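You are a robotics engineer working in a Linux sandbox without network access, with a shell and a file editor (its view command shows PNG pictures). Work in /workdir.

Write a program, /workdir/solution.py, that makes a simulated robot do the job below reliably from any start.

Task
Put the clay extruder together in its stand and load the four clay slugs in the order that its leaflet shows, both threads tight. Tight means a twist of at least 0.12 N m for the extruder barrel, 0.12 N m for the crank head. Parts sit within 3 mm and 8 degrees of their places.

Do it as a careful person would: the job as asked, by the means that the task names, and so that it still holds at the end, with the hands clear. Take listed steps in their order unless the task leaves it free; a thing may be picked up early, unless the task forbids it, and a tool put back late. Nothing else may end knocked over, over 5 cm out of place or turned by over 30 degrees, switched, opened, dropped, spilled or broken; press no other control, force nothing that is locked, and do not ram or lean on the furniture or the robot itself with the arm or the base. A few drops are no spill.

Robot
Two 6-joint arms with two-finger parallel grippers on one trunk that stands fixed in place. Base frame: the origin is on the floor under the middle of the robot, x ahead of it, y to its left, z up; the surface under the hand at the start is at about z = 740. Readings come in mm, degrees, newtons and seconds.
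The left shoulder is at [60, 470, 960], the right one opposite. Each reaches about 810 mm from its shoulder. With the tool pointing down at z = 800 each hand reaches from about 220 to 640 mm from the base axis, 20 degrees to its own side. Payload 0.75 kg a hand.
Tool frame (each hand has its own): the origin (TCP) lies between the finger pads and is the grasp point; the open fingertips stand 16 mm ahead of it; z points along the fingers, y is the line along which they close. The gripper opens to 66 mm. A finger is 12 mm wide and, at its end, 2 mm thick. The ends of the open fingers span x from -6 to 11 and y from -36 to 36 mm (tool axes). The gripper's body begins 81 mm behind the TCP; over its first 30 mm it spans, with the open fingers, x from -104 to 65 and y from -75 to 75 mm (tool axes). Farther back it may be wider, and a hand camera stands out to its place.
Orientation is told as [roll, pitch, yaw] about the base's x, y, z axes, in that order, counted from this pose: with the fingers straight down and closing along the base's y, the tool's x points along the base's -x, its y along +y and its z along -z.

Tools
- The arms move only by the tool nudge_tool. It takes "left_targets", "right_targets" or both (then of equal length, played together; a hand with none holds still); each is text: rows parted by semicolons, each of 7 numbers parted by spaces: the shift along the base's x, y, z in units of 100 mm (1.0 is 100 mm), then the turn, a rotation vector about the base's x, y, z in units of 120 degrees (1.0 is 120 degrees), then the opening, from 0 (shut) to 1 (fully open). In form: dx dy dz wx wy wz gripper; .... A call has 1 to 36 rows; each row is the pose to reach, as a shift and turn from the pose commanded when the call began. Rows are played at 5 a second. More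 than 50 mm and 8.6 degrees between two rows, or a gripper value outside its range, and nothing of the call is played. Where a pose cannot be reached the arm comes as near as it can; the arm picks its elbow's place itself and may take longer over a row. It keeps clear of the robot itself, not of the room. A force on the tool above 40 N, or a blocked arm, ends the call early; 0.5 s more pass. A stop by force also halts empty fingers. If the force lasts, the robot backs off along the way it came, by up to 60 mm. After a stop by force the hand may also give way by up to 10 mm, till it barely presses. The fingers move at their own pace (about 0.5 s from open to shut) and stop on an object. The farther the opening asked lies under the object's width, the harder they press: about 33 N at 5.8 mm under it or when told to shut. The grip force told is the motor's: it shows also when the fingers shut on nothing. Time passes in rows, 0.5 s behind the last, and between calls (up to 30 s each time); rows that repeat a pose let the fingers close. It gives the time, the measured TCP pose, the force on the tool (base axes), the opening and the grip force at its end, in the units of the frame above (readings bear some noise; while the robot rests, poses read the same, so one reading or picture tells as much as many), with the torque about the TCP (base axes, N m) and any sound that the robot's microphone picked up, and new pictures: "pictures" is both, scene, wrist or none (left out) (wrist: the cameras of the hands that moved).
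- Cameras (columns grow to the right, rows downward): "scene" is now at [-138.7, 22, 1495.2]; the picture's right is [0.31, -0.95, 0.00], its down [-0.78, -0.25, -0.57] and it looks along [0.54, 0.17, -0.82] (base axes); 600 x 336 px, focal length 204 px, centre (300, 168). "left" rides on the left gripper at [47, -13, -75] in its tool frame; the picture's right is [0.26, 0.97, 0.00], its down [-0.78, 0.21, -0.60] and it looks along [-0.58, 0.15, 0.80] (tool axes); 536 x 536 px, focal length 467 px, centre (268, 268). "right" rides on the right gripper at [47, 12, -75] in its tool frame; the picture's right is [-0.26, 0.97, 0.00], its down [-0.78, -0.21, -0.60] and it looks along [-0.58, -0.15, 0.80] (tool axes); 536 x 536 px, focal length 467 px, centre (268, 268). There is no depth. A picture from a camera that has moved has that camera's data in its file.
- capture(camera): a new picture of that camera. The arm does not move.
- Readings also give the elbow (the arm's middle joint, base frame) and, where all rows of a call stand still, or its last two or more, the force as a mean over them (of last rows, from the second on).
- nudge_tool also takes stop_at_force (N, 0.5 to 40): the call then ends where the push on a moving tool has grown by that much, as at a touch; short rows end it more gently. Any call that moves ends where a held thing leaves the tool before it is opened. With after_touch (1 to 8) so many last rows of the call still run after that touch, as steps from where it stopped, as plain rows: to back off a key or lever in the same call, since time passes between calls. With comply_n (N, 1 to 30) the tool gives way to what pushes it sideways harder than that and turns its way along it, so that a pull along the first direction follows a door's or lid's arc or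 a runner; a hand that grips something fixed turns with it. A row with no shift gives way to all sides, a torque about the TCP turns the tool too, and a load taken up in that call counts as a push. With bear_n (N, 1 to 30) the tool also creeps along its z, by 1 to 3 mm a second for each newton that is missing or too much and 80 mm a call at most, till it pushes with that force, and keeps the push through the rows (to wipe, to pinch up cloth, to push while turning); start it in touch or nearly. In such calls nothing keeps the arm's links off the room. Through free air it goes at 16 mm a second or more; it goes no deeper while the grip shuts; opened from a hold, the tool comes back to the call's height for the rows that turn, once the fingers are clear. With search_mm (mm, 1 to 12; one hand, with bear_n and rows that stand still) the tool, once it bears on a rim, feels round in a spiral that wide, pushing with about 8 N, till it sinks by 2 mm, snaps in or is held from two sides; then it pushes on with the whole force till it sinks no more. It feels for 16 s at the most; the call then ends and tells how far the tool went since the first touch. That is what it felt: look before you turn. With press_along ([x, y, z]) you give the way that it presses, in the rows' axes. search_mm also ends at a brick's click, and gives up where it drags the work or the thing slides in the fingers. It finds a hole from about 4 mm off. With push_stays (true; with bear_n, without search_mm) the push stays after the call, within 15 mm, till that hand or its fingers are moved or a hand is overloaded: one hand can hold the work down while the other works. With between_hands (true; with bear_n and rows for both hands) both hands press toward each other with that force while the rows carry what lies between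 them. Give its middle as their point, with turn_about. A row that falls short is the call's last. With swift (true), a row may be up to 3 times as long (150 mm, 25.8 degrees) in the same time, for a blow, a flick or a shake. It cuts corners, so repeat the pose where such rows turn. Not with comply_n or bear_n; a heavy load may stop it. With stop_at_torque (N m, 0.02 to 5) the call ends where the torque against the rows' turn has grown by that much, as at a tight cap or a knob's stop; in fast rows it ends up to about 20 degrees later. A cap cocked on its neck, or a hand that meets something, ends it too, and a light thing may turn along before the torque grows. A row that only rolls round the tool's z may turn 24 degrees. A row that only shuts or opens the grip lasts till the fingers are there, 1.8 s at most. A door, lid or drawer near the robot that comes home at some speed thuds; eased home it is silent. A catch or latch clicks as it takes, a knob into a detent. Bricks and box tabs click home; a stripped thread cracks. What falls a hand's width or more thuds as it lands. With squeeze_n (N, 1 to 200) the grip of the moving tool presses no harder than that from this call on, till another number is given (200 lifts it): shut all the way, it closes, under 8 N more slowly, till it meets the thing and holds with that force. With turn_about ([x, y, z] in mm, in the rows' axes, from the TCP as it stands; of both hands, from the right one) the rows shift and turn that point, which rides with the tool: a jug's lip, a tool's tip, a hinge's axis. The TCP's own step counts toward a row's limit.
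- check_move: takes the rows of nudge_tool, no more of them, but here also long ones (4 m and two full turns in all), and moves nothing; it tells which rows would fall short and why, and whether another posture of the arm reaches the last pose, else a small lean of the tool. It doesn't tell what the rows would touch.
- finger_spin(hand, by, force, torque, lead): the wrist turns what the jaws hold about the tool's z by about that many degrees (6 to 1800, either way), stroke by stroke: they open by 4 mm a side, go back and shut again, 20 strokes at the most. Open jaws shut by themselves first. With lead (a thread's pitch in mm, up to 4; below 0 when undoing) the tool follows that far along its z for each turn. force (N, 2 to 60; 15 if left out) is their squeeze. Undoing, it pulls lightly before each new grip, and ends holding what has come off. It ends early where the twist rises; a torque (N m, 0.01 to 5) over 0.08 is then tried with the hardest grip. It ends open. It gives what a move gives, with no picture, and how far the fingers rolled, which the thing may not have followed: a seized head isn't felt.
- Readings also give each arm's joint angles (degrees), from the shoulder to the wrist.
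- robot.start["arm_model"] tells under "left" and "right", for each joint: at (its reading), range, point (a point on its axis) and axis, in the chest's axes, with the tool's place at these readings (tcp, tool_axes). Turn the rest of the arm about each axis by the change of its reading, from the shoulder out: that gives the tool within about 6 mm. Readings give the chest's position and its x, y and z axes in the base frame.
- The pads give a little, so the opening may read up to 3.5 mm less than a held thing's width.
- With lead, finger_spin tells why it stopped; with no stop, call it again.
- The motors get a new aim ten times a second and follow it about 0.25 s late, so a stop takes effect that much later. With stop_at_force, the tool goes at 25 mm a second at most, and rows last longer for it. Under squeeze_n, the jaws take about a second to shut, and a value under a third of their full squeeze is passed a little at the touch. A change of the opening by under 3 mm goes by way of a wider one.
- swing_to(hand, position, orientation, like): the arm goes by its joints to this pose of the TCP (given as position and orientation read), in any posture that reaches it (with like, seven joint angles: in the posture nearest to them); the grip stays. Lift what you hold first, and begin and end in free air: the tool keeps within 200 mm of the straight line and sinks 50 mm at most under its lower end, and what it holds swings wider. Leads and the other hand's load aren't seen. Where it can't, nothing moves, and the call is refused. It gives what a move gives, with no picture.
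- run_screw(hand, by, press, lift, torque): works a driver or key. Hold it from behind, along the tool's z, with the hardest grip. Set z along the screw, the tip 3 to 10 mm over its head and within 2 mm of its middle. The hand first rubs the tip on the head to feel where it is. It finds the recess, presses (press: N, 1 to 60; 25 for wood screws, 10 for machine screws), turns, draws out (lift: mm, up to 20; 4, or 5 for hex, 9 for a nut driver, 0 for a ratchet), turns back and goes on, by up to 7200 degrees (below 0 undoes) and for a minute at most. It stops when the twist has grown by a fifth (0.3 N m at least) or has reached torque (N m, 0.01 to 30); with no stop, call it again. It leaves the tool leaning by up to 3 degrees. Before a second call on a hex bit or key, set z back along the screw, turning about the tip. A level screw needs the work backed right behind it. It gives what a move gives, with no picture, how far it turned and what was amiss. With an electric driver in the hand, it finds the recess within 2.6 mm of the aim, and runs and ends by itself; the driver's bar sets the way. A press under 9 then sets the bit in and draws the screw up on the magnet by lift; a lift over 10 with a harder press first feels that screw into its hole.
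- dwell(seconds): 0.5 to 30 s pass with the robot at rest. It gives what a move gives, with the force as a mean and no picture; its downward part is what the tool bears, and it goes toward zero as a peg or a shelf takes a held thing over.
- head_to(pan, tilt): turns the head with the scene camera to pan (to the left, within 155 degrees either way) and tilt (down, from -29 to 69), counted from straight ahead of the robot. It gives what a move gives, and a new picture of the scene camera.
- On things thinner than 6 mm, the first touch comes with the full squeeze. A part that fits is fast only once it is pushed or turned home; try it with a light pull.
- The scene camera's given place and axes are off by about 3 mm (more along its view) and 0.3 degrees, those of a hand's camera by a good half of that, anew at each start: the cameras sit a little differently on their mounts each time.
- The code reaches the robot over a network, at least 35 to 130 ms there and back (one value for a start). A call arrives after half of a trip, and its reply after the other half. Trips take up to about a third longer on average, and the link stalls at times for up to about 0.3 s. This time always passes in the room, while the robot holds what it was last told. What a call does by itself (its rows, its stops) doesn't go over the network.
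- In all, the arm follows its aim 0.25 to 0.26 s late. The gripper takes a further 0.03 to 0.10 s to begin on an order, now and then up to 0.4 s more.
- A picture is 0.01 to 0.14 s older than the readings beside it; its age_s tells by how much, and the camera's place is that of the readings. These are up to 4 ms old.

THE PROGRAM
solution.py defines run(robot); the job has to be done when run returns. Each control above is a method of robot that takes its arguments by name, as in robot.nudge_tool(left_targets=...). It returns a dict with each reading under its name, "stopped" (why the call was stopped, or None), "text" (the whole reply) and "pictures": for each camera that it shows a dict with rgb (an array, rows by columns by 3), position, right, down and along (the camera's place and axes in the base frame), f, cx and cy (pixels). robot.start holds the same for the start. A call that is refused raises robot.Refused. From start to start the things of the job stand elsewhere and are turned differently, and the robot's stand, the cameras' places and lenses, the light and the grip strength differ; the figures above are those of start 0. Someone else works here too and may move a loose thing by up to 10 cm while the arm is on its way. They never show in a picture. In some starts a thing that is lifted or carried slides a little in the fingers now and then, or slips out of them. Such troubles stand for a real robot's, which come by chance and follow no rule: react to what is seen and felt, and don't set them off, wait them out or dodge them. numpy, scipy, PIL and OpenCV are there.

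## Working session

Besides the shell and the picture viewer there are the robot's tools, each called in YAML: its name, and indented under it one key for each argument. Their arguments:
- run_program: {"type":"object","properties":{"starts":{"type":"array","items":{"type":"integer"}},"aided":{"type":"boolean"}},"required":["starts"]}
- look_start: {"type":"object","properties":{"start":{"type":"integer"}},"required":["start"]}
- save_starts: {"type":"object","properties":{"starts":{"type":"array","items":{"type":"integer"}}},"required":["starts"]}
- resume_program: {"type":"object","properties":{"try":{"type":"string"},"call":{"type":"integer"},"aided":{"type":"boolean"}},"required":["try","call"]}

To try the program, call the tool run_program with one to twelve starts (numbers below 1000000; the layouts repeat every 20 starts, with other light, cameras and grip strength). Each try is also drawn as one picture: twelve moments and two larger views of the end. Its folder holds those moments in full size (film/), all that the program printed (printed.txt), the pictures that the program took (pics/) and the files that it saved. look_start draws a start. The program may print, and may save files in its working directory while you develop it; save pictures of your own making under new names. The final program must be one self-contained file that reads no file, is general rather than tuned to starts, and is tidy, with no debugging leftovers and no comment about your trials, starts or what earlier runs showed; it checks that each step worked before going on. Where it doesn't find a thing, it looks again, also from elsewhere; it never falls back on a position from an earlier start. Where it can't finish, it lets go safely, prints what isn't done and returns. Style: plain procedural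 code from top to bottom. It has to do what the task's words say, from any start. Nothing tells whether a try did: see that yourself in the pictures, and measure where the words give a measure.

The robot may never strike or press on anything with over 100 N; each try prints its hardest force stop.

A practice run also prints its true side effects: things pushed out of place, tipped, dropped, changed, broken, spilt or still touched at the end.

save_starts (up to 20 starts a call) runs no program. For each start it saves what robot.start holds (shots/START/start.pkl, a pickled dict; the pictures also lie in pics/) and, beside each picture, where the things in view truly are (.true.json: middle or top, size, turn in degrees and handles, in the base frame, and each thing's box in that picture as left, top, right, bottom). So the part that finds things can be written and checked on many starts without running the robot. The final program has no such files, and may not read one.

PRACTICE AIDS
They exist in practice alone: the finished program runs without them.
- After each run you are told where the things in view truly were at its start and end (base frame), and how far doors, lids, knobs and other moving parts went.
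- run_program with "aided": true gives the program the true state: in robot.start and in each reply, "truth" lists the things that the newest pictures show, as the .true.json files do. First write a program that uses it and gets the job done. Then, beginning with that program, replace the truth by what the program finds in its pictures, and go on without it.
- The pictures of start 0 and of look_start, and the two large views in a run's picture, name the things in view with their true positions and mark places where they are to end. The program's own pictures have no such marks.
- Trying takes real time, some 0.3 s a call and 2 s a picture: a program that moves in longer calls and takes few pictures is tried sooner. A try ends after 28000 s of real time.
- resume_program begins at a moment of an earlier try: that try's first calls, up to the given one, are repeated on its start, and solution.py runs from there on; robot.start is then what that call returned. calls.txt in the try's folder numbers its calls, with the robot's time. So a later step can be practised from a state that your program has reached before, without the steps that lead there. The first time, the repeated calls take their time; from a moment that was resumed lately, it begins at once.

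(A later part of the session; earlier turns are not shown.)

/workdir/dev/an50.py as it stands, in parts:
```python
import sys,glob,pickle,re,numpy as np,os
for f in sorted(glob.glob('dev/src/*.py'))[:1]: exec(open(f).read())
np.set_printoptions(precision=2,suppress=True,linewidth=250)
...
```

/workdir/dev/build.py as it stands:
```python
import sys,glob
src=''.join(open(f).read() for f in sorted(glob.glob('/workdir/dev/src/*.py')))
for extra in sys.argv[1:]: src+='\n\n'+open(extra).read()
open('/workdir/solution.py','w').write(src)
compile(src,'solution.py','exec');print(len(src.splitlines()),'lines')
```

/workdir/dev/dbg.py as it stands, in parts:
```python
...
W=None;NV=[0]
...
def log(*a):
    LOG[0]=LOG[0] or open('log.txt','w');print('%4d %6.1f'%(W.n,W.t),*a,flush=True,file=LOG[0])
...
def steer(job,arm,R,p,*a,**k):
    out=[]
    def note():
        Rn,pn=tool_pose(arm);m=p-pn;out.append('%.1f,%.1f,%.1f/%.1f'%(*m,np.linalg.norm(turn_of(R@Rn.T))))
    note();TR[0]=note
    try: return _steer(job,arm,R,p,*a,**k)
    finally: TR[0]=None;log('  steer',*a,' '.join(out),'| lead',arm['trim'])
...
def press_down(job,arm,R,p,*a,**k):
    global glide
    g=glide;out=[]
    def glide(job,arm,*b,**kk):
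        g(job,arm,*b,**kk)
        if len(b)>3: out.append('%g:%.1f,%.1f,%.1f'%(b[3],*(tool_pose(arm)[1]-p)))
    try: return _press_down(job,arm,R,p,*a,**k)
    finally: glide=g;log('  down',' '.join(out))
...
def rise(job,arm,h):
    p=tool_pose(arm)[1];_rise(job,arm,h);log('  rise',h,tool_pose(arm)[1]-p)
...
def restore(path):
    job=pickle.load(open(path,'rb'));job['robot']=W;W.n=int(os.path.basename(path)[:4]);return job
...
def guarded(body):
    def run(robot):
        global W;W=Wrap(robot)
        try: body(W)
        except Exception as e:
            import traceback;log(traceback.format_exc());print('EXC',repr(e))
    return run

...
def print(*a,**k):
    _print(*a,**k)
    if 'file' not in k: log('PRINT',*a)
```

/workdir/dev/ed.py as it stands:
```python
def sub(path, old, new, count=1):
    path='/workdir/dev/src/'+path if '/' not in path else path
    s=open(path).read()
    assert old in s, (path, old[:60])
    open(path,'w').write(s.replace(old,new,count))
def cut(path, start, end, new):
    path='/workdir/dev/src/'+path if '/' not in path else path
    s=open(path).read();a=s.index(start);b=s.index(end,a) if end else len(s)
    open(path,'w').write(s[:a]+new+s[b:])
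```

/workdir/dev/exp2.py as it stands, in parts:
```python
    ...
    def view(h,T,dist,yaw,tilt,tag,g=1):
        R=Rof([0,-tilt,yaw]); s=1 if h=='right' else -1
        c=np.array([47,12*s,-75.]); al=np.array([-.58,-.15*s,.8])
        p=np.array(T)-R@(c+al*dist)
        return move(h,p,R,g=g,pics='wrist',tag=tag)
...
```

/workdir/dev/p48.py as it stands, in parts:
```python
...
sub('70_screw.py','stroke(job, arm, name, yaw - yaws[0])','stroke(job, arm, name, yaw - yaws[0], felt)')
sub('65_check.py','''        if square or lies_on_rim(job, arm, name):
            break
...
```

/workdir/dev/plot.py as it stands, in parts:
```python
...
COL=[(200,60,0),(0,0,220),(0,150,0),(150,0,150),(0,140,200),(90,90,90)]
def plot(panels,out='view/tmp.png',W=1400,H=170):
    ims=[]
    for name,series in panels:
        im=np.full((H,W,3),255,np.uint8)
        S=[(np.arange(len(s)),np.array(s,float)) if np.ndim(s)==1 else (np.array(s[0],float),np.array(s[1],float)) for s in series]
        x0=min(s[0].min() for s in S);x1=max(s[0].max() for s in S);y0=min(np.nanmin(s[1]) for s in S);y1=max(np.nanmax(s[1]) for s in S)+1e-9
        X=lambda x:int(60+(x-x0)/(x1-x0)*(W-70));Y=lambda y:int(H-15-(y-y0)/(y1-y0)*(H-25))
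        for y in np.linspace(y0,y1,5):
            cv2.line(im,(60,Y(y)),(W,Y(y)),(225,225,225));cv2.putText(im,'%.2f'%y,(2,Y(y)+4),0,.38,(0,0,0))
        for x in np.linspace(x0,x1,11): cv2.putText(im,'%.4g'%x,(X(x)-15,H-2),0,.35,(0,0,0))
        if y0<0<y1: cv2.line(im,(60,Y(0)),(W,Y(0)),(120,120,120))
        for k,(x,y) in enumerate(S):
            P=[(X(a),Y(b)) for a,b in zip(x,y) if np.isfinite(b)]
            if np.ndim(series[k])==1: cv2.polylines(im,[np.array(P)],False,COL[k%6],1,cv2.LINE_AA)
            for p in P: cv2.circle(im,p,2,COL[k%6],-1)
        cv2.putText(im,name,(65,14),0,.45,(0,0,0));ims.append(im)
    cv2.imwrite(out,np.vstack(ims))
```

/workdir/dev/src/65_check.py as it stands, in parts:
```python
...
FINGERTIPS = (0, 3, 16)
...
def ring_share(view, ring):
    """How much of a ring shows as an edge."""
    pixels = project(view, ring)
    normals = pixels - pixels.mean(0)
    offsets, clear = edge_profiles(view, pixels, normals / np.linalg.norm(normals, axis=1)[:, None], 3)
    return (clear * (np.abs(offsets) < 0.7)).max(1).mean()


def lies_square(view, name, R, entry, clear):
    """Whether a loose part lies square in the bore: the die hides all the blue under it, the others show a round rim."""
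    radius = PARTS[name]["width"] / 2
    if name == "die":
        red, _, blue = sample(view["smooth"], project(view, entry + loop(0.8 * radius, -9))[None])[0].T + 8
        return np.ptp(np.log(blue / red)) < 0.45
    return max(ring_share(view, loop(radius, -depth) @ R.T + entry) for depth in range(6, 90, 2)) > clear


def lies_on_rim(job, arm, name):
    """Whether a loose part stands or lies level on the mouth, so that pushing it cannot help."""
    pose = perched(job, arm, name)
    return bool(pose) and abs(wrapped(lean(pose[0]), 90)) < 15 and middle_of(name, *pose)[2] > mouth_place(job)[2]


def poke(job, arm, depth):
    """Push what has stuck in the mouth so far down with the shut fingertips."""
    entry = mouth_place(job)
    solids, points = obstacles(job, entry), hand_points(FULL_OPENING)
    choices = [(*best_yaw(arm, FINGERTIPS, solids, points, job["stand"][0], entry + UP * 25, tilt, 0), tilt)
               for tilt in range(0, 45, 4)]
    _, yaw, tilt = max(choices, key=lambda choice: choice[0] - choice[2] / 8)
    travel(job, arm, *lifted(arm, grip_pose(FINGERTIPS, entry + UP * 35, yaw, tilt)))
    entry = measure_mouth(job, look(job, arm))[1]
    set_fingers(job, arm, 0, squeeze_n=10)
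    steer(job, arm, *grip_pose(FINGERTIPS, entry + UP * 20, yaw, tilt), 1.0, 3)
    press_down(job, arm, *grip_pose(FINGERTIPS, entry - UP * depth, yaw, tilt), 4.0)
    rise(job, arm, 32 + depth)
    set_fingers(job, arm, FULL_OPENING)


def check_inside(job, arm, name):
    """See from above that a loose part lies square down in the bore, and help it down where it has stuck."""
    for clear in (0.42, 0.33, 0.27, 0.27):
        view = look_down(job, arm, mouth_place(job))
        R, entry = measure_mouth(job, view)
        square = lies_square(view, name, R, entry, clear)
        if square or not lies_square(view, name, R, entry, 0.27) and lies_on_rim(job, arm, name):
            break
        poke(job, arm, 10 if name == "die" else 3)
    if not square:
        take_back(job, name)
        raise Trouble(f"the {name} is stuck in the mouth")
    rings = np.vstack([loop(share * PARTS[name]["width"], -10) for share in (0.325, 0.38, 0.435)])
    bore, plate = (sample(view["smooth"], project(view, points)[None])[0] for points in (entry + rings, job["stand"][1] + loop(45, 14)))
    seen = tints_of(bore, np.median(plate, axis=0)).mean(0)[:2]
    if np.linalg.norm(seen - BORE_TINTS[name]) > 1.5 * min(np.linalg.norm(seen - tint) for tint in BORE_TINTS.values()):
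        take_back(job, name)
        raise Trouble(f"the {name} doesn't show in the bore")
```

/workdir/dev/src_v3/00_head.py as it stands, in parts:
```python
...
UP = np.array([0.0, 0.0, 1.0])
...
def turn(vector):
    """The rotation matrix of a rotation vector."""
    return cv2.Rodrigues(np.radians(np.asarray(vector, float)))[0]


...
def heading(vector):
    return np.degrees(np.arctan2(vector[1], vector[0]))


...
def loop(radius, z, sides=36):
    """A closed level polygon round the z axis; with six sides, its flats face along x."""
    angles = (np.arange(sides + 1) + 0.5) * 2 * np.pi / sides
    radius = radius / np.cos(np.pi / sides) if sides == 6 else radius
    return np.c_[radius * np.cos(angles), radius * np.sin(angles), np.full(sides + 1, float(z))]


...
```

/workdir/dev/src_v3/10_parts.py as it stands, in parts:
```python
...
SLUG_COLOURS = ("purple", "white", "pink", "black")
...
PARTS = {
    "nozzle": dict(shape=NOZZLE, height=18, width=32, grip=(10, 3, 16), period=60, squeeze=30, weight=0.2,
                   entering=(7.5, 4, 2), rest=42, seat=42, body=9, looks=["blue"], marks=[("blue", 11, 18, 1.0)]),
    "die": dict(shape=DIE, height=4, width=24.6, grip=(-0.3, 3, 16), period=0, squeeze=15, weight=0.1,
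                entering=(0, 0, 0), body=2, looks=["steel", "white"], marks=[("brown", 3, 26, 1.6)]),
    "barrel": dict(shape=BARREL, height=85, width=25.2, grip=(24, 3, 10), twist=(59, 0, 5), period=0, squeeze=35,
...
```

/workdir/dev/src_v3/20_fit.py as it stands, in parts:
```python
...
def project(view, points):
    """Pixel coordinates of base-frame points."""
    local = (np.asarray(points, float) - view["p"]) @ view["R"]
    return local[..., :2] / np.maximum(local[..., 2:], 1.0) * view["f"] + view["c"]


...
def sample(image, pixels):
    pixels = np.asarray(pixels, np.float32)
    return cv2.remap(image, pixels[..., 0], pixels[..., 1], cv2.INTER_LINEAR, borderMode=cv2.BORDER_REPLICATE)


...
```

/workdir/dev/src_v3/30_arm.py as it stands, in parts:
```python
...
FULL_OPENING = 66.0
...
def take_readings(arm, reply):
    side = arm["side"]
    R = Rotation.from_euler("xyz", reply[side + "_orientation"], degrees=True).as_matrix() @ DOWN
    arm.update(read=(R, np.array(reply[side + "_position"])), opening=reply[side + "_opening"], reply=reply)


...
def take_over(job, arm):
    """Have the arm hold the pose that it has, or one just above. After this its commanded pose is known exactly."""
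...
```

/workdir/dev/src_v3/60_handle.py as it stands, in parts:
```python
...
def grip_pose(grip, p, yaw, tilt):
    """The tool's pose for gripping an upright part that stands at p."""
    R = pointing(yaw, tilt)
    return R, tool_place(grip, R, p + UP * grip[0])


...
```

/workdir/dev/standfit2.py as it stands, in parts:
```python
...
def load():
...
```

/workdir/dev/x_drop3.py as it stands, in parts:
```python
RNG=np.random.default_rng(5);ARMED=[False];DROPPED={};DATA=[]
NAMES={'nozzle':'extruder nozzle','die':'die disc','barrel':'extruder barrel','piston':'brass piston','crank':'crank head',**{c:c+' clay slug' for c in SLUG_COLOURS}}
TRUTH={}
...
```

```bash
cd /workdir; cat > dev/dr.py <<'E'
# dr.py cols size RUN:n,n  : crops of drop pictures round the truth
import sys,glob,pickle,cv2,numpy as np
for f in sorted(glob.glob('dev/src/*.py'))[:3]: exec(open(f).read())
NAMES={'nozzle':'extruder nozzle','die':'die disc','barrel':'extruder barrel','piston':'brass piston','crank':'crank head',**{c:c+' clay slug' for c in SLUG_COLOURS}}
cols=int(sys.argv[1]);S=int(sys.argv[2]);half=float(sys.argv[3]);T=[]
for a in sys.argv[4:]:
  r,ns=a.split(':')
  for n in ns.split(','):
    d=pickle.load(open(glob.glob('runs/%s*/drops/%04d.pkl'%(r,int(n)))[0],'rb'));v=d['view'];P=np.array(d['truth'][NAMES[d['name']]]['centre'])
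    c=project(v,P);h=half*v['f']/np.linalg.norm(P-v['p']);s=S/(2*h)*(-1 if d['kind']=='hand' else 1)
    im=(255*(v['rgb'][...,::-1]/255.)**.65).astype(np.uint8)
    o=cv2.warpAffine(im,np.array([[s,0,S/2-c[0]*s],[0,s,S/2-c[1]*s]]),(S,S),flags=cv2.INTER_CUBIC);cv2.putText(o,r[9:]+' '+n+' '+d['name'],(3,14),0,.45,(0,255,255));T.append(o)
while len(T)%cols:T.append(T[0]*0)
cv2.imwrite('view/tmp.png',np.vstack([np.hstack(T[k:k+cols]) for k in range(0,len(T),cols)]))
E
grep -E "RECOG|look_at|TRUTH|perched" runs/038_start211/log.txt | awk '$1>=302 && $1<=610' | grep -E "RECOG.*\| in view|RECOG [a-z]* 0|TRUTH|perched" | cut -c1-150; echo; awk '$1>=546 && $1<=582' runs/038_start237/log.txt | grep -vE "travel|steer" | cut -c1-190 | head -50
```

```text
 307  683.2 TRUTH black n307 [198.0, -153.0, 747.0] tilt 180
 309  687.5 RECOG black 0.64 [303.9 246.9 747.4] | in view
 311  691.4 RECOG black None | in view
 314  700.7 RECOG black 0.70 [376.  237.2 754. ] | not in view
 317  711.0 RECOG black 0.58 [383.8 257.9 744.9] | not in view
 319  716.0 RECOG black 0.63 [315.9 247.9 738.4] | not in view
 326  740.0 RECOG black 0.87 [ 191.8 -150.9  746.3] | in view
 328  744.5 RECOG black None | in view
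 331  756.8 RECOG black 0.63 [303.7 247.4 748.3] | in view
 333  760.8 RECOG black None | in view
 336  772.4 RECOG black 0.87 [ 192.1 -150.9  746.4] | in view
 338  776.8 RECOG black None | in view
 340  781.6 RECOG black 0.85 [ 193.1 -153.9  747.1] | in view
 342  786.4 RECOG black None | in view
 344  790.3 RECOG black 0.97 [ 192.4 -153.5  747.9] | in view
 346  794.2 RECOG black None | in view
 349  809.5 RECOG black None | in view
 352  824.2 RECOG black None | in view
 355  838.6 RECOG black None | in view
 358  851.0 RECOG black 0.92 [ 192.7 -152.7  746.5] | in view
 360  856.2 RECOG black None | in view
 362  863.2 RECOG black 0.64 [374.2 233.  753.4] | in view
 370  889.0 RECOG black None | in view
 373  898.3 RECOG black None | in view
 378  912.2 RECOG black 0.56 [402.7 -77.  752.4] | not in view
 380  916.1 RECOG black 0.73 [376.  232.3 752. ] | not in view
 383  925.8 RECOG black 0.67 [317.9 266.4 749.9] | not in view
 425 1028.6 TRUTH piston n425 [405.0, -65.0, 799.0] tilt 0
 427 1032.4 RECOG piston 0.61 [ 367.3 -385.5  748.8] | not in view
 431 1040.6   perched  right piston -> None
 433 1044.6 RECOG piston None | in view
 451 1116.0 RECOG piston None | in view
 454 1125.8 RECOG piston 0.58 [ 446.6 -138.3  747.3] | in view
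 457 1135.1 RECOG piston None | in view
 459 1139.1 RECOG piston None | in view
 462 1148.1 RECOG piston None | in view
 467 1161.5 RECOG piston None | in view
 470 1171.2 RECOG piston None | in view
 518 1288.2 TRUTH crank n518 [433.0, -5.0, 758.0] tilt 89
 520 1294.0 RECOG crank 0.69 [448.6 -29.7 759.4] | in view
 522 1298.2 RECOG crank 0.67 [448.9 -30.  759.2] | in view
 524 1304.1 RECOG crank 0.58 [448.5 -22.1 752.4] | in view
 526 1310.7 RECOG crank None | in view
 528 1316.2   perched  right crank -> None
 530 1320.6 RECOG crank None | in view
 532 1324.9 RECOG crank 0.65 [449.3 -29.6 758.3] | in view
 534 1329.0 RECOG crank 0.68 [448.9 -30.2 758.4] | in view
 536 1335.1 RECOG crank 0.71 [451.  -23.1 749.4] | in view
 538 1341.8 RECOG crank None | in view
 540 1350.0 RECOG crank None | in view
 543 1364.0 RECOG crank None | in view
 546 1377.8 RECOG crank None | in view
 549 1390.9 RECOG crank None | in view
 552 1403.2 RECOG crank 0.59 [446.2 -43.7 757.9] | in view
 554 1409.9 RECOG crank 0.61 [448.5 -36.6 755.3] | in view
 556 1415.7 RECOG crank 0.61 [447.8 -22.3 753.9] | in view
 558 1422.4 RECOG crank None | in view
 560 1428.2 RECOG crank None | in view
 563 1438.0 RECOG crank 0.61 [446.7 -26.9 758.2] | in view
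 566 1448.8 RECOG crank 0.66 [448.9 -30.1 758.6] | in view
 568 1454.8 RECOG crank 0.61 [448.  -22.2 752.9] | in view
 570 1461.8 RECOG crank None | in view
 572 1468.5 RECOG crank 0.58 [451.9 -17.8 749.4] | in view
 574 1474.0 RECOG crank 0.70 [448.3 -30.8 759.9] | in view
 576 1479.9 RECOG crank 0.57 [448.  -22.7 753.7] | in view
 578 1486.9 RECOG crank 0.55 [448.6 -31.7 762.1] | in view
 581 1499.0 RECOG crank None | in view
 584 1506.7 RECOG crank None | in view
 586 1511.7 RECOG crank 0.66 [447.1 -32.  753. ] | in view
 588 1516.0 RECOG crank 0.67 [448.6 -30.2 758.2] | in view
 590 1521.8 RECOG crank 0.58 [448.5 -22.  752.1] | in view
 592 1528.6 RECOG crank None | in view
 595 1541.0 RECOG crank 0.62 [447.3 -26.6 759.3] | in view
 598 1552.1 RECOG crank 0.69 [448.7 -30.1 758.8] | in view
 600 1558.0 RECOG crank 0.57 [447.3 -23.4 755.4] | in view
 602 1566.7 RECOG crank None | in view
 604 1573.1 RECOG crank None | in view
 607 1581.3 RECOG crank None | in view
 610 1588.3 RECOG crank None | in view

 546 1345.2 DROP piston row 15 of 26 [410.7  23.5 957.9]
 546 1345.2 line_up TROUBLE dropped
 546 1345.2 put_in TROUBLE dropped
 546 1345.2 PRINT piston: dropped
 546 1345.2 recover 
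 546 1345.2 note_loss  left
 548 1348.3   fingers 66.0 -> 66.2 0.1
 549 1351.4   rise 70 [ 0.6  0.2 68.5]
 551 1357.8 TRUTH piston n551 [392.0, 57.0, 762.0] tilt 0
 551 1357.8 locate   piston
 551 1357.8 look_at  left [404.  64. 748.] 270 0.00
 553 1363.3   fit fit_part share 0.76 n 52 p [398.5  56.1 740.5] r [-0.  -0.1 -0. ] sd [1.  0.8 2.1 0.5 0.5 0. ] from [398.  56. 740.]
 553 1363.3   fit fallen piston lean 95 hd 150 share 0.77 n 47 p [406.4  51.4 747.9] r [-116.1   29.4  105.3] sd [1.4 1.1 3.1 8.2 5.2 2.7] from [398.   56.  749.3]
 553 1363.3 RECOG piston 0.76 [398.5  56.1 748.5] | in view
 553 1363.3   plan  piston -> {score=-2.77 arm=right R=R[-128.7  113.4   13.5]}
 554 1369.0 pick  right piston (8.50 3 16) R[-128.7  113.4   13.5]
 556 1377.5   fit fallen piston lean 3 hd -131 share 0.37 n 120 p [396.   58.6 741.1] r [ 2.6 -2.2 -0.5] sd [0.1 0.7 0.9 1.2 1.2 6.5] from [398.5  56.1 748.5]
 556 1377.5 pick TROUBLE the piston is no longer where it was
 556 1377.5 PRINT piston: the piston is no longer where it was
 556 1377.5 recover 
 558 1380.2   fingers 66.0 -> 66.2 0.0
 559 1383.3   rise 70 [ 1.4  0.3 71.5]
 561 1391.0 TRUTH piston n561 [392.0, 57.0, 762.0] tilt 0
 561 1391.0 locate   piston
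 561 1391.0 look_at  left [404.  64. 748.] 270 0.00
 563 1396.5   fit fit_part share 0.74 n 52 p [397.6  56.7 741.1] r [-0.  -0.1  0. ] sd [1.  0.8 2.1 0.5 0.5 0. ] from [398.  58. 740.]
 563 1396.5   fit fallen piston lean 6 hd 157 share 0.79 n 52 p [400.   55.5 739.5] r [-2.6 -5.9  1.2] sd [1.3 1.1 2.9 2.3 2.1 8.8] from [398.   56.  749.3]
 563 1396.5 RECOG piston 0.79 [399.1  55.9 747.5] | in view
 563 1396.5   plan  piston -> {score=-3.01 arm=right R=R[-128.6  113.5   13.5]}
 564 1402.2 pick  right piston (8.50 3 16) R[-128.6  113.5   13.5]
 566 1410.5   fit fallen piston lean 13 hd 169 share 0.37 n 116 p [397.7  57.4 742.6] r [ -2.7 -12.8   1. ] sd [0.1 0.7 0.8 1.6 1.1 6.8] from [399.1  55.9 747.5]
 566 1410.5 pick TROUBLE the piston is no longer where it was
 566 1410.5 PRINT piston: the piston is no longer where it was
 566 1410.5 recover 
 568 1413.2   fingers 66.0 -> 66.2 0.1
 569 1416.2   rise 70 [ 0.5 -0.3 70.5]
 571 1424.1 TRUTH piston n571 [392.0, 57.0, 762.0] tilt 0
 571 1424.1 locate   piston
 571 1424.1 look_at  left [404.  64. 748.] 270 0.00
 573 1429.6   fit fit_part share 0.74 n 52 p [397.7  56.8 741.5] r [-0.  -0.1 -0. ] sd [1.  0.8 2.1 0.5 0.5 0. ] from [398.  58. 740.]
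 573 1429.6   fit fallen piston lean 96 hd 126 share 0.85 n 47 p [403.9  49.5 748.4] r [-100.    51.6   91.3] sd [1.4 1.2 3.2 5.5 7.9 2.6] from [398.   56.  749.3]
 573 1429.6 RECOG piston 0.85 [399.2  55.9 747.6] | in view
 573 1429.6 turn_over  piston
 573 1429.6 turn_over TROUBLE the piston lies where no hand can grip it
 573 1429.6 PRINT piston: the piston lies where no hand can grip it
 573 1429.6 recover 
 575 1436.5 TRUTH piston n575 [392.0, 57.0, 762.0] tilt 0
 575 1436.5 locate   piston
 575 1436.5 look_at  left [404.  64. 748.] 270 0.00
 577 1442.0   fit fit_part share 0.71 n 52 p [397.9  56.9 741.6] r [-0.  -0.1 -0. ] sd [1.  0.8 2.1 0.5 0.5 0. ] from [398.  58. 740.]
```

```bash
cd /workdir; python3 dev/dr.py 4 380 70 038_start211:326,328,344,346,433,454,520,536 038_start237:553 038_start238:388,390,405; awk '$1>=326 && $1<=328' runs/038_start211/log.txt | cut -c1-190; awk '$1>=104 && $1<=225' runs/038_start237/log.txt | grep -vE "travel|fit fit_part|fit measure_mouth|look_at|RECOG die None" | cut -c1-180 | tail -62
```

```text
 326  740.0   fit fit_part share 0.87 n 39 p [ 191.8 -150.9  738.8] r [-0.1 -0.  -0. ] sd [0.8 2.4 2.1 0.5 0.5 0. ] from [ 196. -162.  740.]
 326  740.0   fit fit_part share 0.19 n 51 p [ 161.4 -335.2  739.7] r [-0. -0.  0.] sd [1.1 0.9 2.4 0.5 0.5 0. ] from [ 156. -332.  740.]
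 326  740.0   fit fit_part share 0.19 n 69 p [ 159.8 -395.8  739.8] r [ 0.   0.1 -0. ] sd [1.1 0.3 2.3 0.5 0.5 0. ] from [ 138. -396.  740.]
 326  740.0   fit fallen black lean 7 hd 94 share 0.89 n 39 p [ 193.4 -156.8  743.3] r [-6.6 -0.3  2.6] sd [1.2 3.5 3.1 2.8 3.3 8.9] from [ 196.  -162.   749.2]
 326  740.0   fit fallen black lean 90 hd -2 share 0.24 n 47 p [ 149.5 -331.6  747.6] r [ 1.7 90.1 -1.9] sd [2.3 1.7 4.8 9.8 2.4 3.7] from [ 154.  -330.   749.2]
 326  740.0   fit fallen black lean 89 hd -121 share -0.03 n 36 p [ 142.8 -385.2  748.6] r [ 90.6  51.6 -91.4] sd [3.  0.8 4.9 7.  9.1 5.9] from [ 138.  -396.   749.2]
 326  740.0 RECOG black 0.87 [ 191.8 -150.9  746.3] | in view
 326  740.0 look_at  right [ 191.8 -150.9  747.5] 270 70.00
 327  743.8   travel right 4s miss [1.7 1.4 1.5]
 328  744.5   fit fit_part share 0.33 n 71 p [ 179.  -277.1  739.7] r [-0. -0.  0.] sd [1.  0.4 2.1 0.5 0.5 0. ] from [ 150. -282.  740.]
 328  744.5   fit fit_part share 0.92 n 53 p [ 192.9 -153.4  740.3] r [-0. -0.  0.] sd [0.8 0.8 1.9 0.5 0.5 0. ] from [ 198. -160.  740.]
 328  744.5   fit fit_part share 0.18 n 33 p [121.  149.5 741.2] r [ 0. -0.  0.] sd [1.8 4.2 2.2 0.5 0.5 0. ] from [120. 160. 740.]
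 328  744.5   fit fallen black lean 91 hd -0 share 0.26 n 63 p [ 149.9 -281.4  746.5] r [ 0.7 90.8 -0. ] sd [2.2 0.7 4.3 9.5 1.9 3. ] from [ 150.  -282.   749.2]
 328  744.5   fit fallen black lean 0 hd -161 share 0.84 n 53 p [ 193.6 -154.2  742.1] r [ 0.1 -0.3 -2.4] sd [1.2 1.4 3.2 2.3 2.4 7.9] from [ 198.  -160.   749.2]
 328  744.5   fit fallen black lean 89 hd -91 share 0.18 n 32 p [120.6 166.5 750.8] r [ 69.9  68.1 -70.7] sd [2.2 5.  2.8 6.8 9.9 7.6] from [120.  158.  749.2]
 328  744.5 RECOG black None | in view
 139  321.5   fit fallen die lean 21 hd 30 share 0.68 n 47 p [425.1 -13.7 803.8] r [-5.2 20.3 30.3] sd [1.2 0.8 2.5 3.3 2.4 7.7] from [431.7 -20.7 804.7]
 139  321.5   perched  right die -> None
 139  321.5 poke  right 10
 141  325.1   measure_mouth   -> (R[ 0.  -0.2  0.4] [426.3 -12.  802. ])
 142  330.2   fingers 0 -> 0.0 25.6
 143  331.8   steer 1.0 3 -0.5,1.0,-8.0/0.2 -0.6,0.6,1.3/0.2 | lead [ 0.  -0.1  0.1  0.  -0.  -0. ]
 153  352.4   down 0:-0.3,-0.6,21.0 0:-0.5,-0.7,13.2 0:0.3,0.2,9.0 0:1.1,1.3,7.4 0:1.0,1.2,7.4 0.5:0.8,1.0,7.7 1:0.9,1.3,7.6 2:1.1,1.4,7.2 4:1.6,2.1,6.2 4:1.6,2.2,6.1
 154  355.1   rise 42 [-0.3 -0.3 47.7]
 155  356.5   fingers 66.0 -> 65.8 0.0
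 157  362.6   measure_mouth   -> (R[0.7 0.3 1.1] [425.6 -12.2 800.9])
 159  369.0   fit fallen die lean 1 hd -17 share 0.81 n 54 p [422.3 -14.4 804. ] r [0.2 0.5 1.1] sd [0.9 0.7 2.  3.  2.8 6.5] from [426.2 -11.2 804.7]
 159  369.0   fit fallen die lean 3 hd 132 share 0.60 n 51 p [427.8 -10.8 799.5] r [-2.5 -2.4 -3. ] sd [1.1 0.8 2.3 3.6 3.4 7.7] from [431.7  -1.6 804.7]
 159  369.0   fit fallen die lean 2 hd 43 share 0.77 n 54 p [421.6 -14.9 805.5] r [-1.3  1.5  2.3] sd [0.9 0.7 2.1 2.8 2.7 6.8] from [415.2 -11.2 804.7]
 159  369.0   fit fallen die lean 5 hd 11 share 0.50 n 51 p [427.5 -15.1 801.1] r [-1.2  5.2 -3.5] sd [1.3 0.8 2.7 3.4 2.9 7.6] from [431.7 -20.7 804.7]
 159  369.0   perched  right die -> None
 159  369.0 poke  right 10
 161  372.6   measure_mouth   -> (R[-0.1  0.1  0.7] [426.  -12.1 802. ])
 162  377.8   fingers 0 -> 0.7 0.0
 163  379.6   steer 1.0 3 -0.7,0.3,-14.5/0.2 -0.4,0.1,-2.7/0.2 | lead [ 0.   0.1  0.   0.  -0.   0. ]
 175  404.7   down 0:-0.8,-1.2,23.1 0:-1.8,-2.5,13.7 0:0.3,0.5,10.6 0:0.1,0.0,8.7 0:0.7,0.7,7.9 0:1.5,1.7,6.7 0:1.2,1.3,7.6 0.5:1.4,1.4,7.1 1:1.5,1.4,7.2 2:1.1,0.9,7.5 4:1.9,1.7,6.
 176  407.4   rise 42 [ 0.1 -0.4 44.1]
 177  408.8   fingers 66.0 -> 65.8 0.1
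 179  415.0   measure_mouth   -> (R[0.7 0.1 1. ] [425.4 -12.3 800.7])
 181  421.4   fit fallen die lean 0 hd 88 share 0.79 n 53 p [422.7 -14.2 803.8] r [-0.2  0.   1.1] sd [0.9 0.7 2.1 3.  2.9 6.7] from [426.2 -11.2 804.7]
 181  421.4   fit fallen die lean 3 hd 146 share 0.57 n 51 p [427.8 -10.7 799.7] r [-1.9 -2.8  2.1] sd [1.1 0.8 2.4 3.6 3.5 7.6] from [431.7  -1.6 804.7]
 181  421.4   fit fallen die lean 2 hd 37 share 0.79 n 54 p [421.6 -14.9 805.9] r [-1.1  1.5  1.4] sd [0.9 0.7 2.  2.8 2.7 6.5] from [415.2 -11.2 804.7]
 181  421.4   fit fallen die lean 7 hd 42 share 0.58 n 51 p [427.  -15.2 802.6] r [-4.7  5.2 -0. ] sd [1.2 0.8 2.4 3.  2.7 7.5] from [431.7 -20.7 804.7]
 181  421.4   perched  right die -> None
 181  421.4 poke  right 10
 183  424.9   measure_mouth   -> (R[ 0.  -0.3  0.4] [425.9 -12.  802.3])
 184  430.2   fingers 0 -> 0.0 0.0
 185  431.8   steer 1.0 3 -1.6,-0.5,-7.1/0.3 -0.0,0.4,0.3/0.1 | lead [ 0.  0. -0.  0.  0. -0.]
 194  450.2   down 0:-0.7,-1.4,19.1 0:-0.7,-1.0,10.0 0:0.5,0.4,7.5 0:1.0,0.9,7.6 0.5:0.9,0.9,7.2 1:1.4,1.3,6.0 1:1.5,1.4,6.0 2:1.6,1.5,5.7 4:1.5,1.4,5.5
 195  452.8   rise 42 [-1.1 -0.7 42. ]
 196  454.4   fingers 66.0 -> 65.8 0.0
 198  460.6   measure_mouth   -> (R[0.6 0.1 1. ] [425.4 -12.4 800.8])
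 200  466.9   fit fallen die lean 0 hd 88 share 0.77 n 54 p [422.4 -14.3 804.2] r [-0.3  0.   1.4] sd [0.9 0.7 2.  3.  2.9 6.5] from [426.2 -11.2 804.7]
 200  466.9   fit fallen die lean 5 hd -164 share 0.59 n 51 p [427.5 -10.9 800. ] r [ 1.3 -4.7 -0.5] sd [1.1 0.8 2.2 3.9 3.9 7.4] from [431.7  -1.6 804.7]
 200  466.9   fit fallen die lean 2 hd 39 share 0.82 n 54 p [421.6 -14.9 806. ] r [-1.   1.4  2.5] sd [0.9 0.7 2.1 2.8 2.7 6.6] from [415.2 -11.2 804.7]
 200  466.9   fit fallen die lean 6 hd -159 share 0.59 n 54 p [427.6 -14.7 805. ] r [ 2.4 -5.8 -3.2] sd [1.1 0.7 2.2 4.1 4.  6.7] from [431.7 -20.7 804.7]
 200  466.9   perched  right die -> None
 200  466.9 poke  right 10
 202  470.6   measure_mouth   -> (R[ 0.  -0.4  0.4] [425.9 -11.9 801.8])
 203  475.6   fingers 0 -> 0.1 0.1
 204  477.3   steer 1.0 3 1.0,-0.5,-10.7/0.1 -0.3,0.3,1.3/0.1 | lead [ 0. -0. -0.  0.  0.  0.]
 215  499.9   down 0:-1.3,-1.4,18.9 0:-0.3,-0.5,16.1 0:0.3,-0.6,11.7 0:0.2,0.0,8.4 0:0.9,0.5,7.3 0:1.4,1.1,6.9 0.5:1.4,0.9,7.2 1:1.4,0.8,7.1 2:1.2,0.7,7.0 4:2.1,1.3,6.3 4:2.5,1.7,5
 216  502.5   rise 42 [ 0.2 -0.4 42.3]
 217  503.9   fingers 66.0 -> 65.9 0.0
 217  503.9 check_inside TROUBLE the die is stuck in the mouth
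 217  503.9 PRINT die: the die is stuck in the mouth
 217  503.9 recover 
 219  506.6   fingers 66.0 -> 65.9 0.0
 220  509.7   rise 70 [ 0.2 -0.8 66.3]
 222  516.3 TRUTH die n222 [423.0, -16.0, 793.0] tilt 149
 222  516.3 locate   die
 224  521.2   fit fallen die lean 2 hd 43 share 0.10 n 39 p [503.2 252.6 750.8] r [-1.5  1.7  0.4] sd [3.3 0.4 4.6 7.4 6.2 9.7] from [502.  260.  752.3]
 224  521.2   fit fallen die lean 8 hd 156 share 0.24 n 58 p [417.1 325.4 750.2] r [-3.5 -7.   4.2] sd [1.2 1.6 4.5 4.6 6.  7.7] from [418.  324.  752.3]
 224  521.2   fit fallen die lean 5 hd -7 share 0.56 n 39 p [473.4 206.1 747.2] r [0.7 4.7 2.3] sd [2.1 0.7 3.8 4.7 3.4 9. ] from [474.  204.  752.3]
 224  521.2   fit fallen die lean 5 hd -13 share 0.59 n 39 p [473.1 206.1 747.7] r [1.2 4.5 3. ] sd [2.1 0.7 3.9 4.8 3.4 9.1] from [474.  206.  752.3]
 224  521.2   fit fallen die lean 2 hd 118 share 0.09 n 52 p [399.3 275.7 751.4] r [-1.3 -0.7  0.2] sd [1.2 1.  4.9 8.7 8.7 8.8] from [398.  272.  752.3]
 224  521.2   fit fallen die lean 1 hd 64 share 0.12 n 45 p [453.8 253.  749.2] r [-1.2  0.6  0.1] sd [2.4 0.3 5.1 8.9 7.3 9.6] from [456.  256.  752.3]
 224  521.2 RECOG die 0.59 [473.2 206.1 749.7] | in view
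```

View /workdir/view/tmp.png

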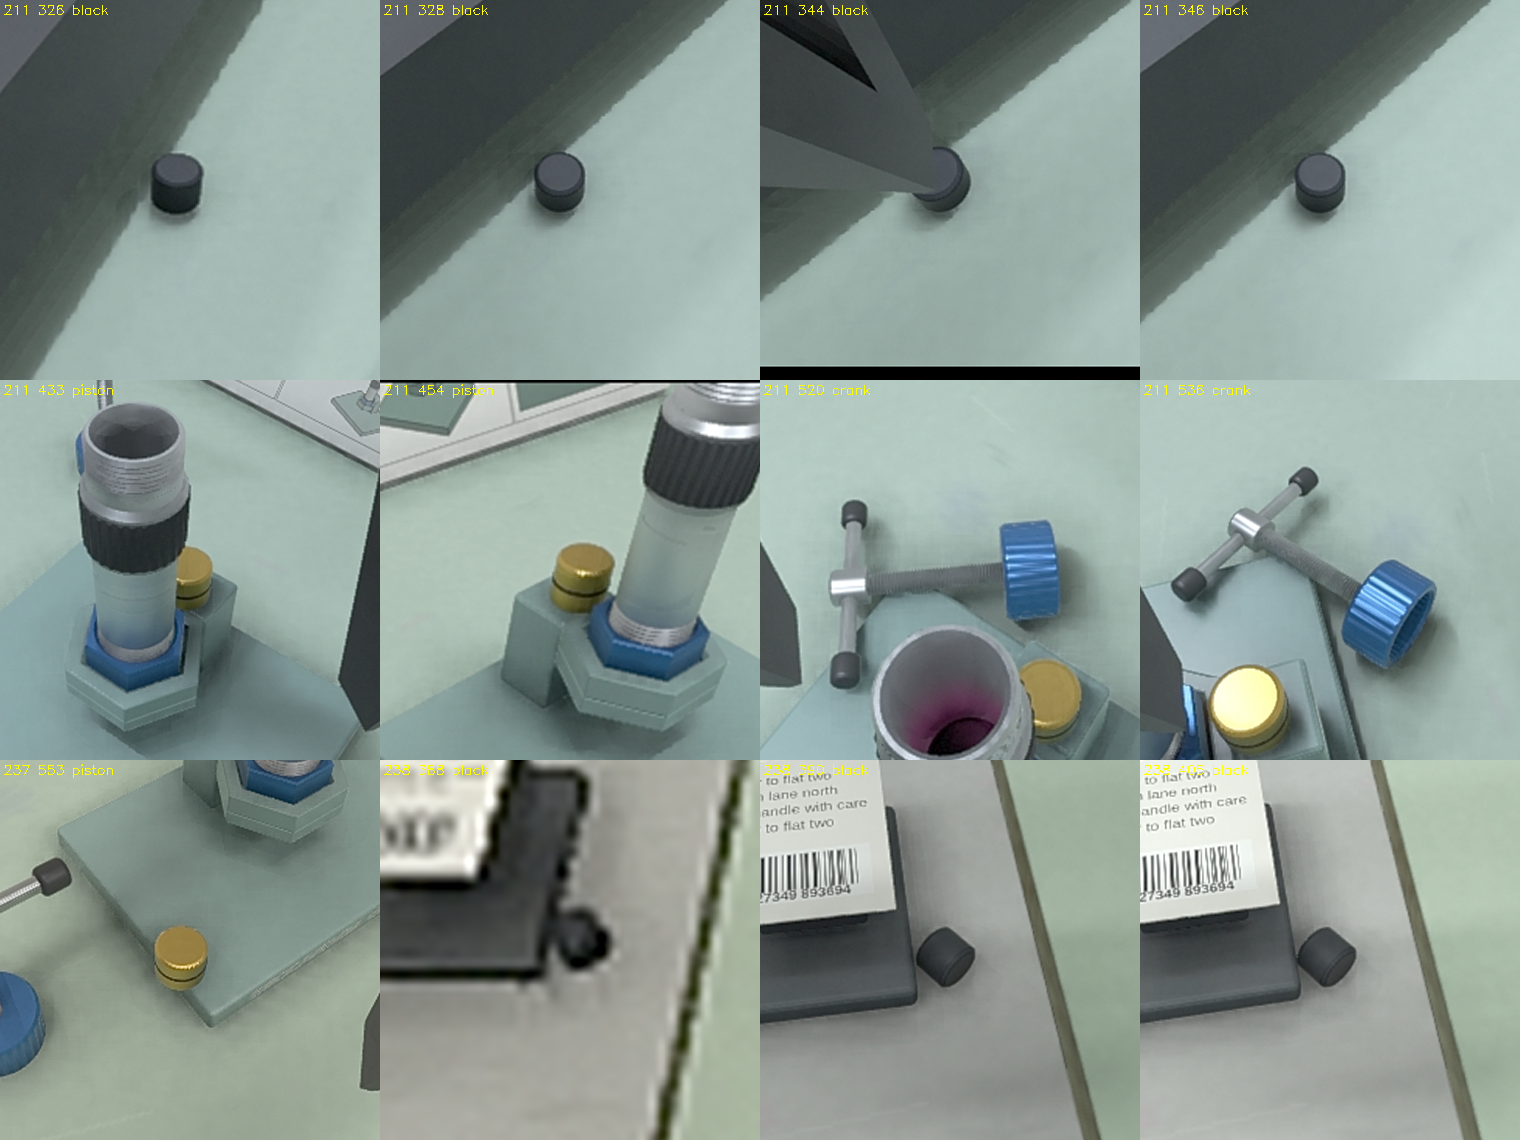

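```bash
cd /workdir; awk '$1>=104 && $1<=137' runs/038_start237/log.txt | grep -E "pick|steer|down|fingers|measure_load|measure_mouth  |line_up|room|RECOG|fallen die.*share 0.[6-9]" | cut -c1-180; ls runs/038_start237/ov | awk -F_ '$1>=114 && $1<=137' | tr '\n' ' '; cat dev/mont.py | head -20
```

```text
 106  244.1 RECOG die 0.57 [473.1 206.4 749.7] | in view
 108  247.6 RECOG die 0.58 [473.8 206.4 749. ] | in view
 110  252.3   fit fallen die lean 25 hd -74 share 0.60 n 45 p [474.5 204.4 746.9] r [ 14.6  23.8 -82.9] sd [1.7 0.7 3.2 4.  4.8 7.4] from [474.  206.  752.3]
 110  252.3 RECOG die 0.60 [474.8 203.6 748.7] | in view
 112  259.1   fit fallen die lean 33 hd 19 share 0.64 n 44 p [474.  205.6 746. ] r [-4.8 33.1 21.3] sd [0.6 2.4 4.4 4.3 3.2 4.8] from [476.  204.  752.3]
 112  259.1 RECOG die 0.64 [475.  205.9 747.7] | in view
 115  270.4   fit fallen die lean 26 hd -98 share 0.72 n 23 p [474.  207.8 745.7] r [ 23.2  17.4 -88.8] sd [2.2 4.5 3.1 4.6 6.9 9. ] from [478.  208.  752.3]
 115  270.4   fit fallen die lean 11 hd 43 share 0.89 n 36 p [ 433.4 -190.9  750.1] r [-5.8  9.5 23.3] sd [2.1 1.1 4.2 4.8 3.2 6.7] from [ 434.  -190.   752.3]
 115  270.4   fit fallen die lean 30 hd 1 share 0.80 n 24 p [578.  -48.4 752.8] r [-0.4 30.4 -0. ] sd [4.4 1.4 3.7 5.5 1.8 8.5] from [578.  -50.  752.3]
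 115  270.4   fit fallen die lean 30 hd 1 share 0.74 n 23 p [575.8 -11.1 751.4] r [-0.3 30.1  0. ] sd [4.2 2.1 3.7 5.4 2.  8.8] from [576.  -10.  752.3]
 115  270.4 RECOG die 0.88 [ 432.8 -189.5  755.2] | in view
 117  274.6   fit fallen die lean 3 hd 20 share 0.92 n 39 p [ 431.8 -195.2  749.6] r [-0.9  2.7  2.8] sd [1.9 0.7 3.4 4.  3.3 7.9] from [ 432.  -194.   752.3]
 117  274.6   fit fallen die lean 28 hd 1 share 0.82 n 20 p [581.5 -89.  750.5] r [-0.5 27.6 -0.2] sd [4.3 2.7 3.4 5.2 2.2 8.9] from [582.  -88.  752.3]
 117  274.6   fit fallen die lean 29 hd -7 share 0.85 n 20 p [565.3  95.5 747.9] r [ 3.6 29.2 -0.4] sd [3.4 4.2 2.9 5.4 2.8 8.8] from [568.   96.  752.3]
 117  274.6   fit fallen die lean 19 hd -45 share 0.71 n 26 p [ 586.7 -142.   751.8] r [  0.3  21.5 -87.6] sd [4.3 1.6 3.4 3.9 3.6 9.3] from [ 586.  -144.   752.3]
 117  274.6 RECOG die 0.92 [ 431.8 -195.2  751.6] | in view
 117  274.6 pick  right die (-0.30 3 16) R[-55.1 167.3   1.9]
 119  278.9   fit fallen die lean 5 hd -17 share 0.78 n 85 p [ 436.9 -192.7  743. ] r [1.8 4.9 6.5] sd [0.5 0.2 1.1 1.7 1.5 4.1] from [ 431.8 -195.2  751.6]
 120  280.7   steer 2.5 4 6.9,1.3,-13.7/4.9 -0.2,-0.7,0.4/0.2 | lead [-0.  -0.1  0.1  0.1 -0.  -0. ]
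 121  282.4   steer 1.1 1.3 -0.1,0.1,-7.6/0.2 0.6,-0.4,-0.3/0.3 | lead [-0.  -0.   0.1 -0.  -0.1  0.1]
 124  288.1   down 0:-0.3,-0.0,3.1 0:0.2,0.6,3.0 0.5:0.7,0.9,3.0
 125  290.2   fingers 0 -> 23.6 11.8
 127  293.1   fit measure_load share 0.92 n 76 p [ 2.3  0.  17. ] r [  50.8 -168.    -1.8] sd [0.3 0.1 0.6 0.6 1.2 0.7] from [ 3.9  0.  15.8]
 129  299.0   fit measure_load share 0.98 n 76 p [ 1.9 -0.1 17.8] r [  51.2 -169.2   -2.1] sd [0.3 0.1 0.6 0.6 1.2 0.7] from [ 2.3  0.  17. ]
 129  299.0   measure_mouth   -> (R[0.2 0.1 0.9] [426.7 -12.  802.2])
 130  301.1   steer 2 3 -9.3,-13.1,0.1/1.1 0.5,-0.5,0.7/0.1 | lead [-0. -0.  0.  0.  0. -0.]
 131  301.9   fit measure_load share 0.93 n 76 p [ 1.8 -0.2 18. ] r [  51.3 -169.7   -2.6] sd [0.3 0.1 0.6 0.6 1.3 0.7] from [ 1.9 -0.1 17.8]
 131  301.9   fingertip_room right -> 1.32
 132  303.8   steer 0.6 1.5 0.6,-0.6,-6.7/0.6 0.4,0.1,-0.7/0.1 | lead [-0.   0.1 -0.2  0.   0.2 -0.1]
 132  303.8   line_up  right die -> (R[ 0.2  0.  51.4] [426.7 -12.  802.2])
 132  303.8   fingertip_room right -> 1.32
 134  306.6   fingers 66.0 -> 65.8 0.0
 137  315.1   measure_mouth   -> (R[0.7 0.3 1.1] [425.7 -12.3 800.8])
0115_045_fit_part.png 0115_046_fit_part.png 0115_047_fallen.png 0115_048_fallen.png 0115_049_fallen.png 0115_050_fallen.png 0117_051_fit_part.png 0117_052_fit_part.png 0117_053_fallen.png 0117_054_fallen.png 0117_055_fallen.png 0117_056_fallen.png 0119_057_fallen.png 0127_058_measure_load.png 0129_059_measure_load.png 0129_060_measure_mouth.png 0131_061_measure_load.png 0137_062_measure_mouth.png import sys
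from PIL import Image, ImageDraw
# usage: mont.py out cols size files...
out,cols,size=sys.argv[1],int(sys.argv[2]),int(sys.argv[3]); fs=sys.argv[4:]
rows=(len(fs)+cols-1)//cols
W=Image.new('RGB',(cols*size,rows*size))
for i,f in enumerate(fs):
    im=Image.open(f).convert('RGB')
    if im.size[0]==im.size[1]: im=im.rotate(180)
    s=size/max(im.size); im=im.resize((int(im.size[0]*s),int(im.size[1]*s)),Image.LANCZOS)
    d=ImageDraw.Draw(im); d.text((3,3),'/'.join(f.split('/')[-3::2]),fill=(255,255,0))
    W.paste(im,((i%cols)*size,(i//cols)*size))
W.save(out)
```

```bash
cd /workdir; for r in runs/028_* runs/037_* runs/038_*; do awk '/pick .* die/{f=1} /check_inside/{f=0} f && /measure_load/{printf "%s%s%s ", $9 $10, ","$11, ","$12} /check_inside .* die/{print ""; exit}' <(sed 's/\[ */[/g' $r/log.txt) ; done | cut -c1-200; python3 - <<'E'
import cv2,numpy as np
d='/workdir/runs/038_start237/ov/'
ims=[cv2.imread(d+f) for f in ('0119_057_fallen.png','0127_058_measure_load.png','0131_061_measure_load.png','0137_062_measure_mouth.png')]
cv2.imwrite('/workdir/view/tmp.png',np.hstack(ims))
E
```

```text
p[3.6,0.,15.7] p[3.1,-0.,16.7] p[3.4,0.,16.1] 
p[4.5,-0.1,13.7] p[4.5,-0.1,13.8] p[4.8,-0.1,13.4] 
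p[4.3,-0.,15.3] p[4.9,0.1,14.1] p[4.9,0.1,14. 
p[3.8,0.1,17.4] p[3.8,0.1,17.6] p[3.8,0.,17.7] 
p[1.7,-0.1,16.5] p[1.7,-0.1,16.7] p[2.,-0.,16.2] 
p[2.,0.2,16.9] p[2.9,0.,15.3] p[3.1,-0.,14.9] 
p[4.5,-0.1,14. p[4.2,-0.1,14.4] p[4.4,-0.2,13.2] 
p[3.4,-0.,13.3] p[2.6,-0.2,14.9] p[2.3,-0.7,15.1] 
p[4.1,0.2,13.7] p[4.8,-0.1,12. p[4.9,-0.1,12. 
p[5.,-0.1,11.3] p[5.1,-0.1,11.4] p[5.4,-0.1,10.8] 
p[2.9,-0.1,17.3] p[3.1,-0.1,17.2] p[3.1,-0.1,17.2] 
p[2.9,0.,15. p[2.9,0.,15.1] p[2.7,-0.,15.3] 
p[3.7,-0.1,17.2] p[4.,-0.1,16.6] p[4.3,0.,16.1] 
p[2.4,-0.1,16.2] p[2.2,-0.6,20.1] p[2.5,-0.2,20.4] 
p[2.,-0.,14.9] p[2.,-0.,15.] p[1.8,-0.,15.2] 
p[4.1,0.1,16. p[1.3,0.,14.1] p[1.4,0.,14. p[1.6,0.1,13.6] 
p[3.7,0.,12.9] p[3.7,0.,11.1] p[3.1,-0.2,11.9] p[3.1,-0.1,12.5] 
p[2.9,-0.1,17.7] p[2.3,0.,17. p[1.9,-0.1,17.8] p[1.8,-0.2,18. 
p[2.2,-0.1,16.7] p[-0.1,0.1,11.6] p[-0.1,0.,12. p[0.1,0.1,11.6] 
```

View /workdir/view/tmp.png

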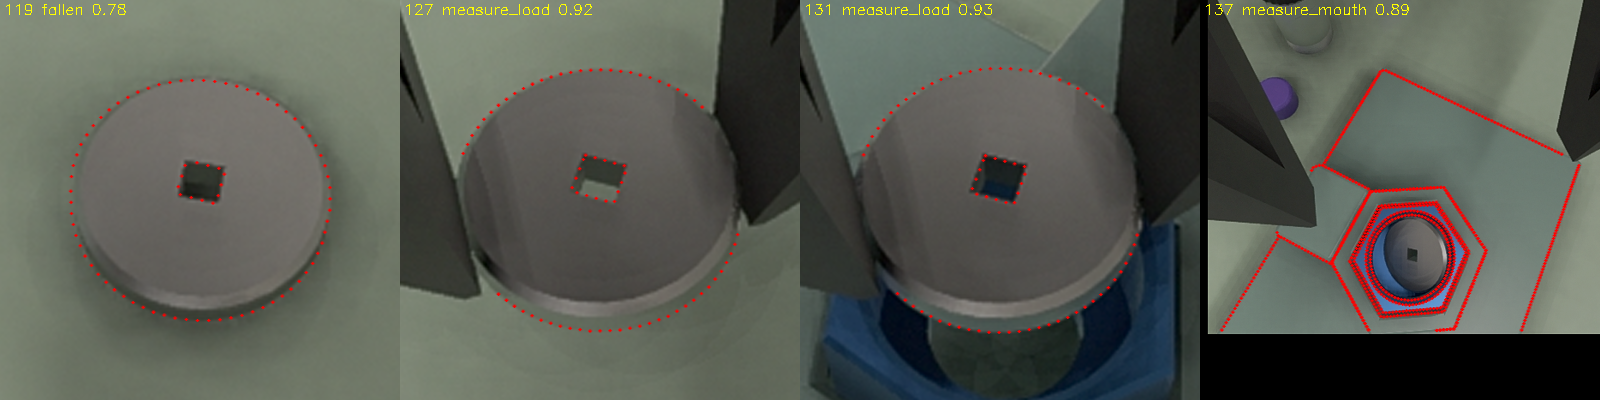

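```bash
cd /workdir; ls runs/038_start237/ck; cd dev; cat > p49.py <<'E'
from ed import *
cut('65_check.py','def lies_square(','def lies_on_rim(','''def blue_round(view, entry):
    """The points of a ring on the die's seat, about its middle, and how blue each of them looks."""
    ring = loop(0.4 * PARTS["die"]["width"], 0)[:-1]
    red, _, blue = sample(view["smooth"], project(view, entry + ring - UP * 9)[None])[0].T + 8
    return ring, np.log(blue / red)


def lies_square(view, name, R, entry, clear):
    """Whether a loose part lies square in the bore: the die hides all the blue under it, the others show a round rim."""
    if name == "die":
        return np.ptp(blue_round(view, entry)[1]) < 0.45
    return max(ring_share(view, loop(PARTS[name]["width"] / 2, -depth) @ R.T + entry) for depth in range(6, 90, 2)) > clear


def where_to_push(view, name, entry):
    """The point, from the mouth's middle, to which the fingertips push a stuck part: for a tilted die, on its high side."""
    if name != "die":
        return -3 * UP
    ring, blue = blue_round(view, entry)
    return turn(UP * heading(blue @ ring)) @ [-5.5, 0, -10]


''')
sub('65_check.py','''def poke(job, arm, depth):
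    """Push what has stuck in the mouth so far down with the shut fingertips."""''','''def poke(job, arm, goal):
    """Push what has stuck in the mouth down with the shut fingertips, towards this point from the mouth's middle."""''')
sub('65_check.py','''    steer(job, arm, *grip_pose(FINGERTIPS, entry + UP * 20, yaw, tilt), 1.0, 3)
    press_down(job, arm, *grip_pose(FINGERTIPS, entry - UP * depth, yaw, tilt), 4.0)
    rise(job, arm, 32 + depth)''','''    steer(job, arm, *grip_pose(FINGERTIPS, entry + np.append(goal[:2], 20), yaw, tilt), 1.0, 3)
    press_down(job, arm, *grip_pose(FINGERTIPS, entry + goal, yaw, tilt), 4.0)
    rise(job, arm, 32 - goal[2])''')
sub('65_check.py','poke(job, arm, 10 if name == "die" else 3)','poke(job, arm, where_to_push(view, name, entry))')
E
python3 p49.py; cat > x_res.py <<'E'
def resume(ck,n):
    job=restore(ck);W.n=n
    for a in job['arms']:
        take_readings(a,W.start);a['asked']=FULL_OPENING if a['opening']>60 else 0;take_over(job,a)
    return job
E
cat > x1.py <<'E'
def body(robot):
    job=resume('/workdir/runs/038_start237/ck/0086_die.pkl',137);job['put_in'].append('die');job['working']=job['arms'][1];job['places'].pop('die',None)
    try: check_inside(job,job['working'],'die');print('OK')
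    except Trouble as e: print(e)
run=guarded(body)
E
cd ..; python3 dev/build.py dev/dbg.py dev/x_res.py dev/x1.py
```

```text
0027_nozzle.pkl
0086_die.pkl
0343_barrel.pkl
0370_purple.pkl
0417_white.pkl
0461_pink.pkl
0501_black.pkl
0533_piston.pkl
0581_crank.pkl
1861 lines
```

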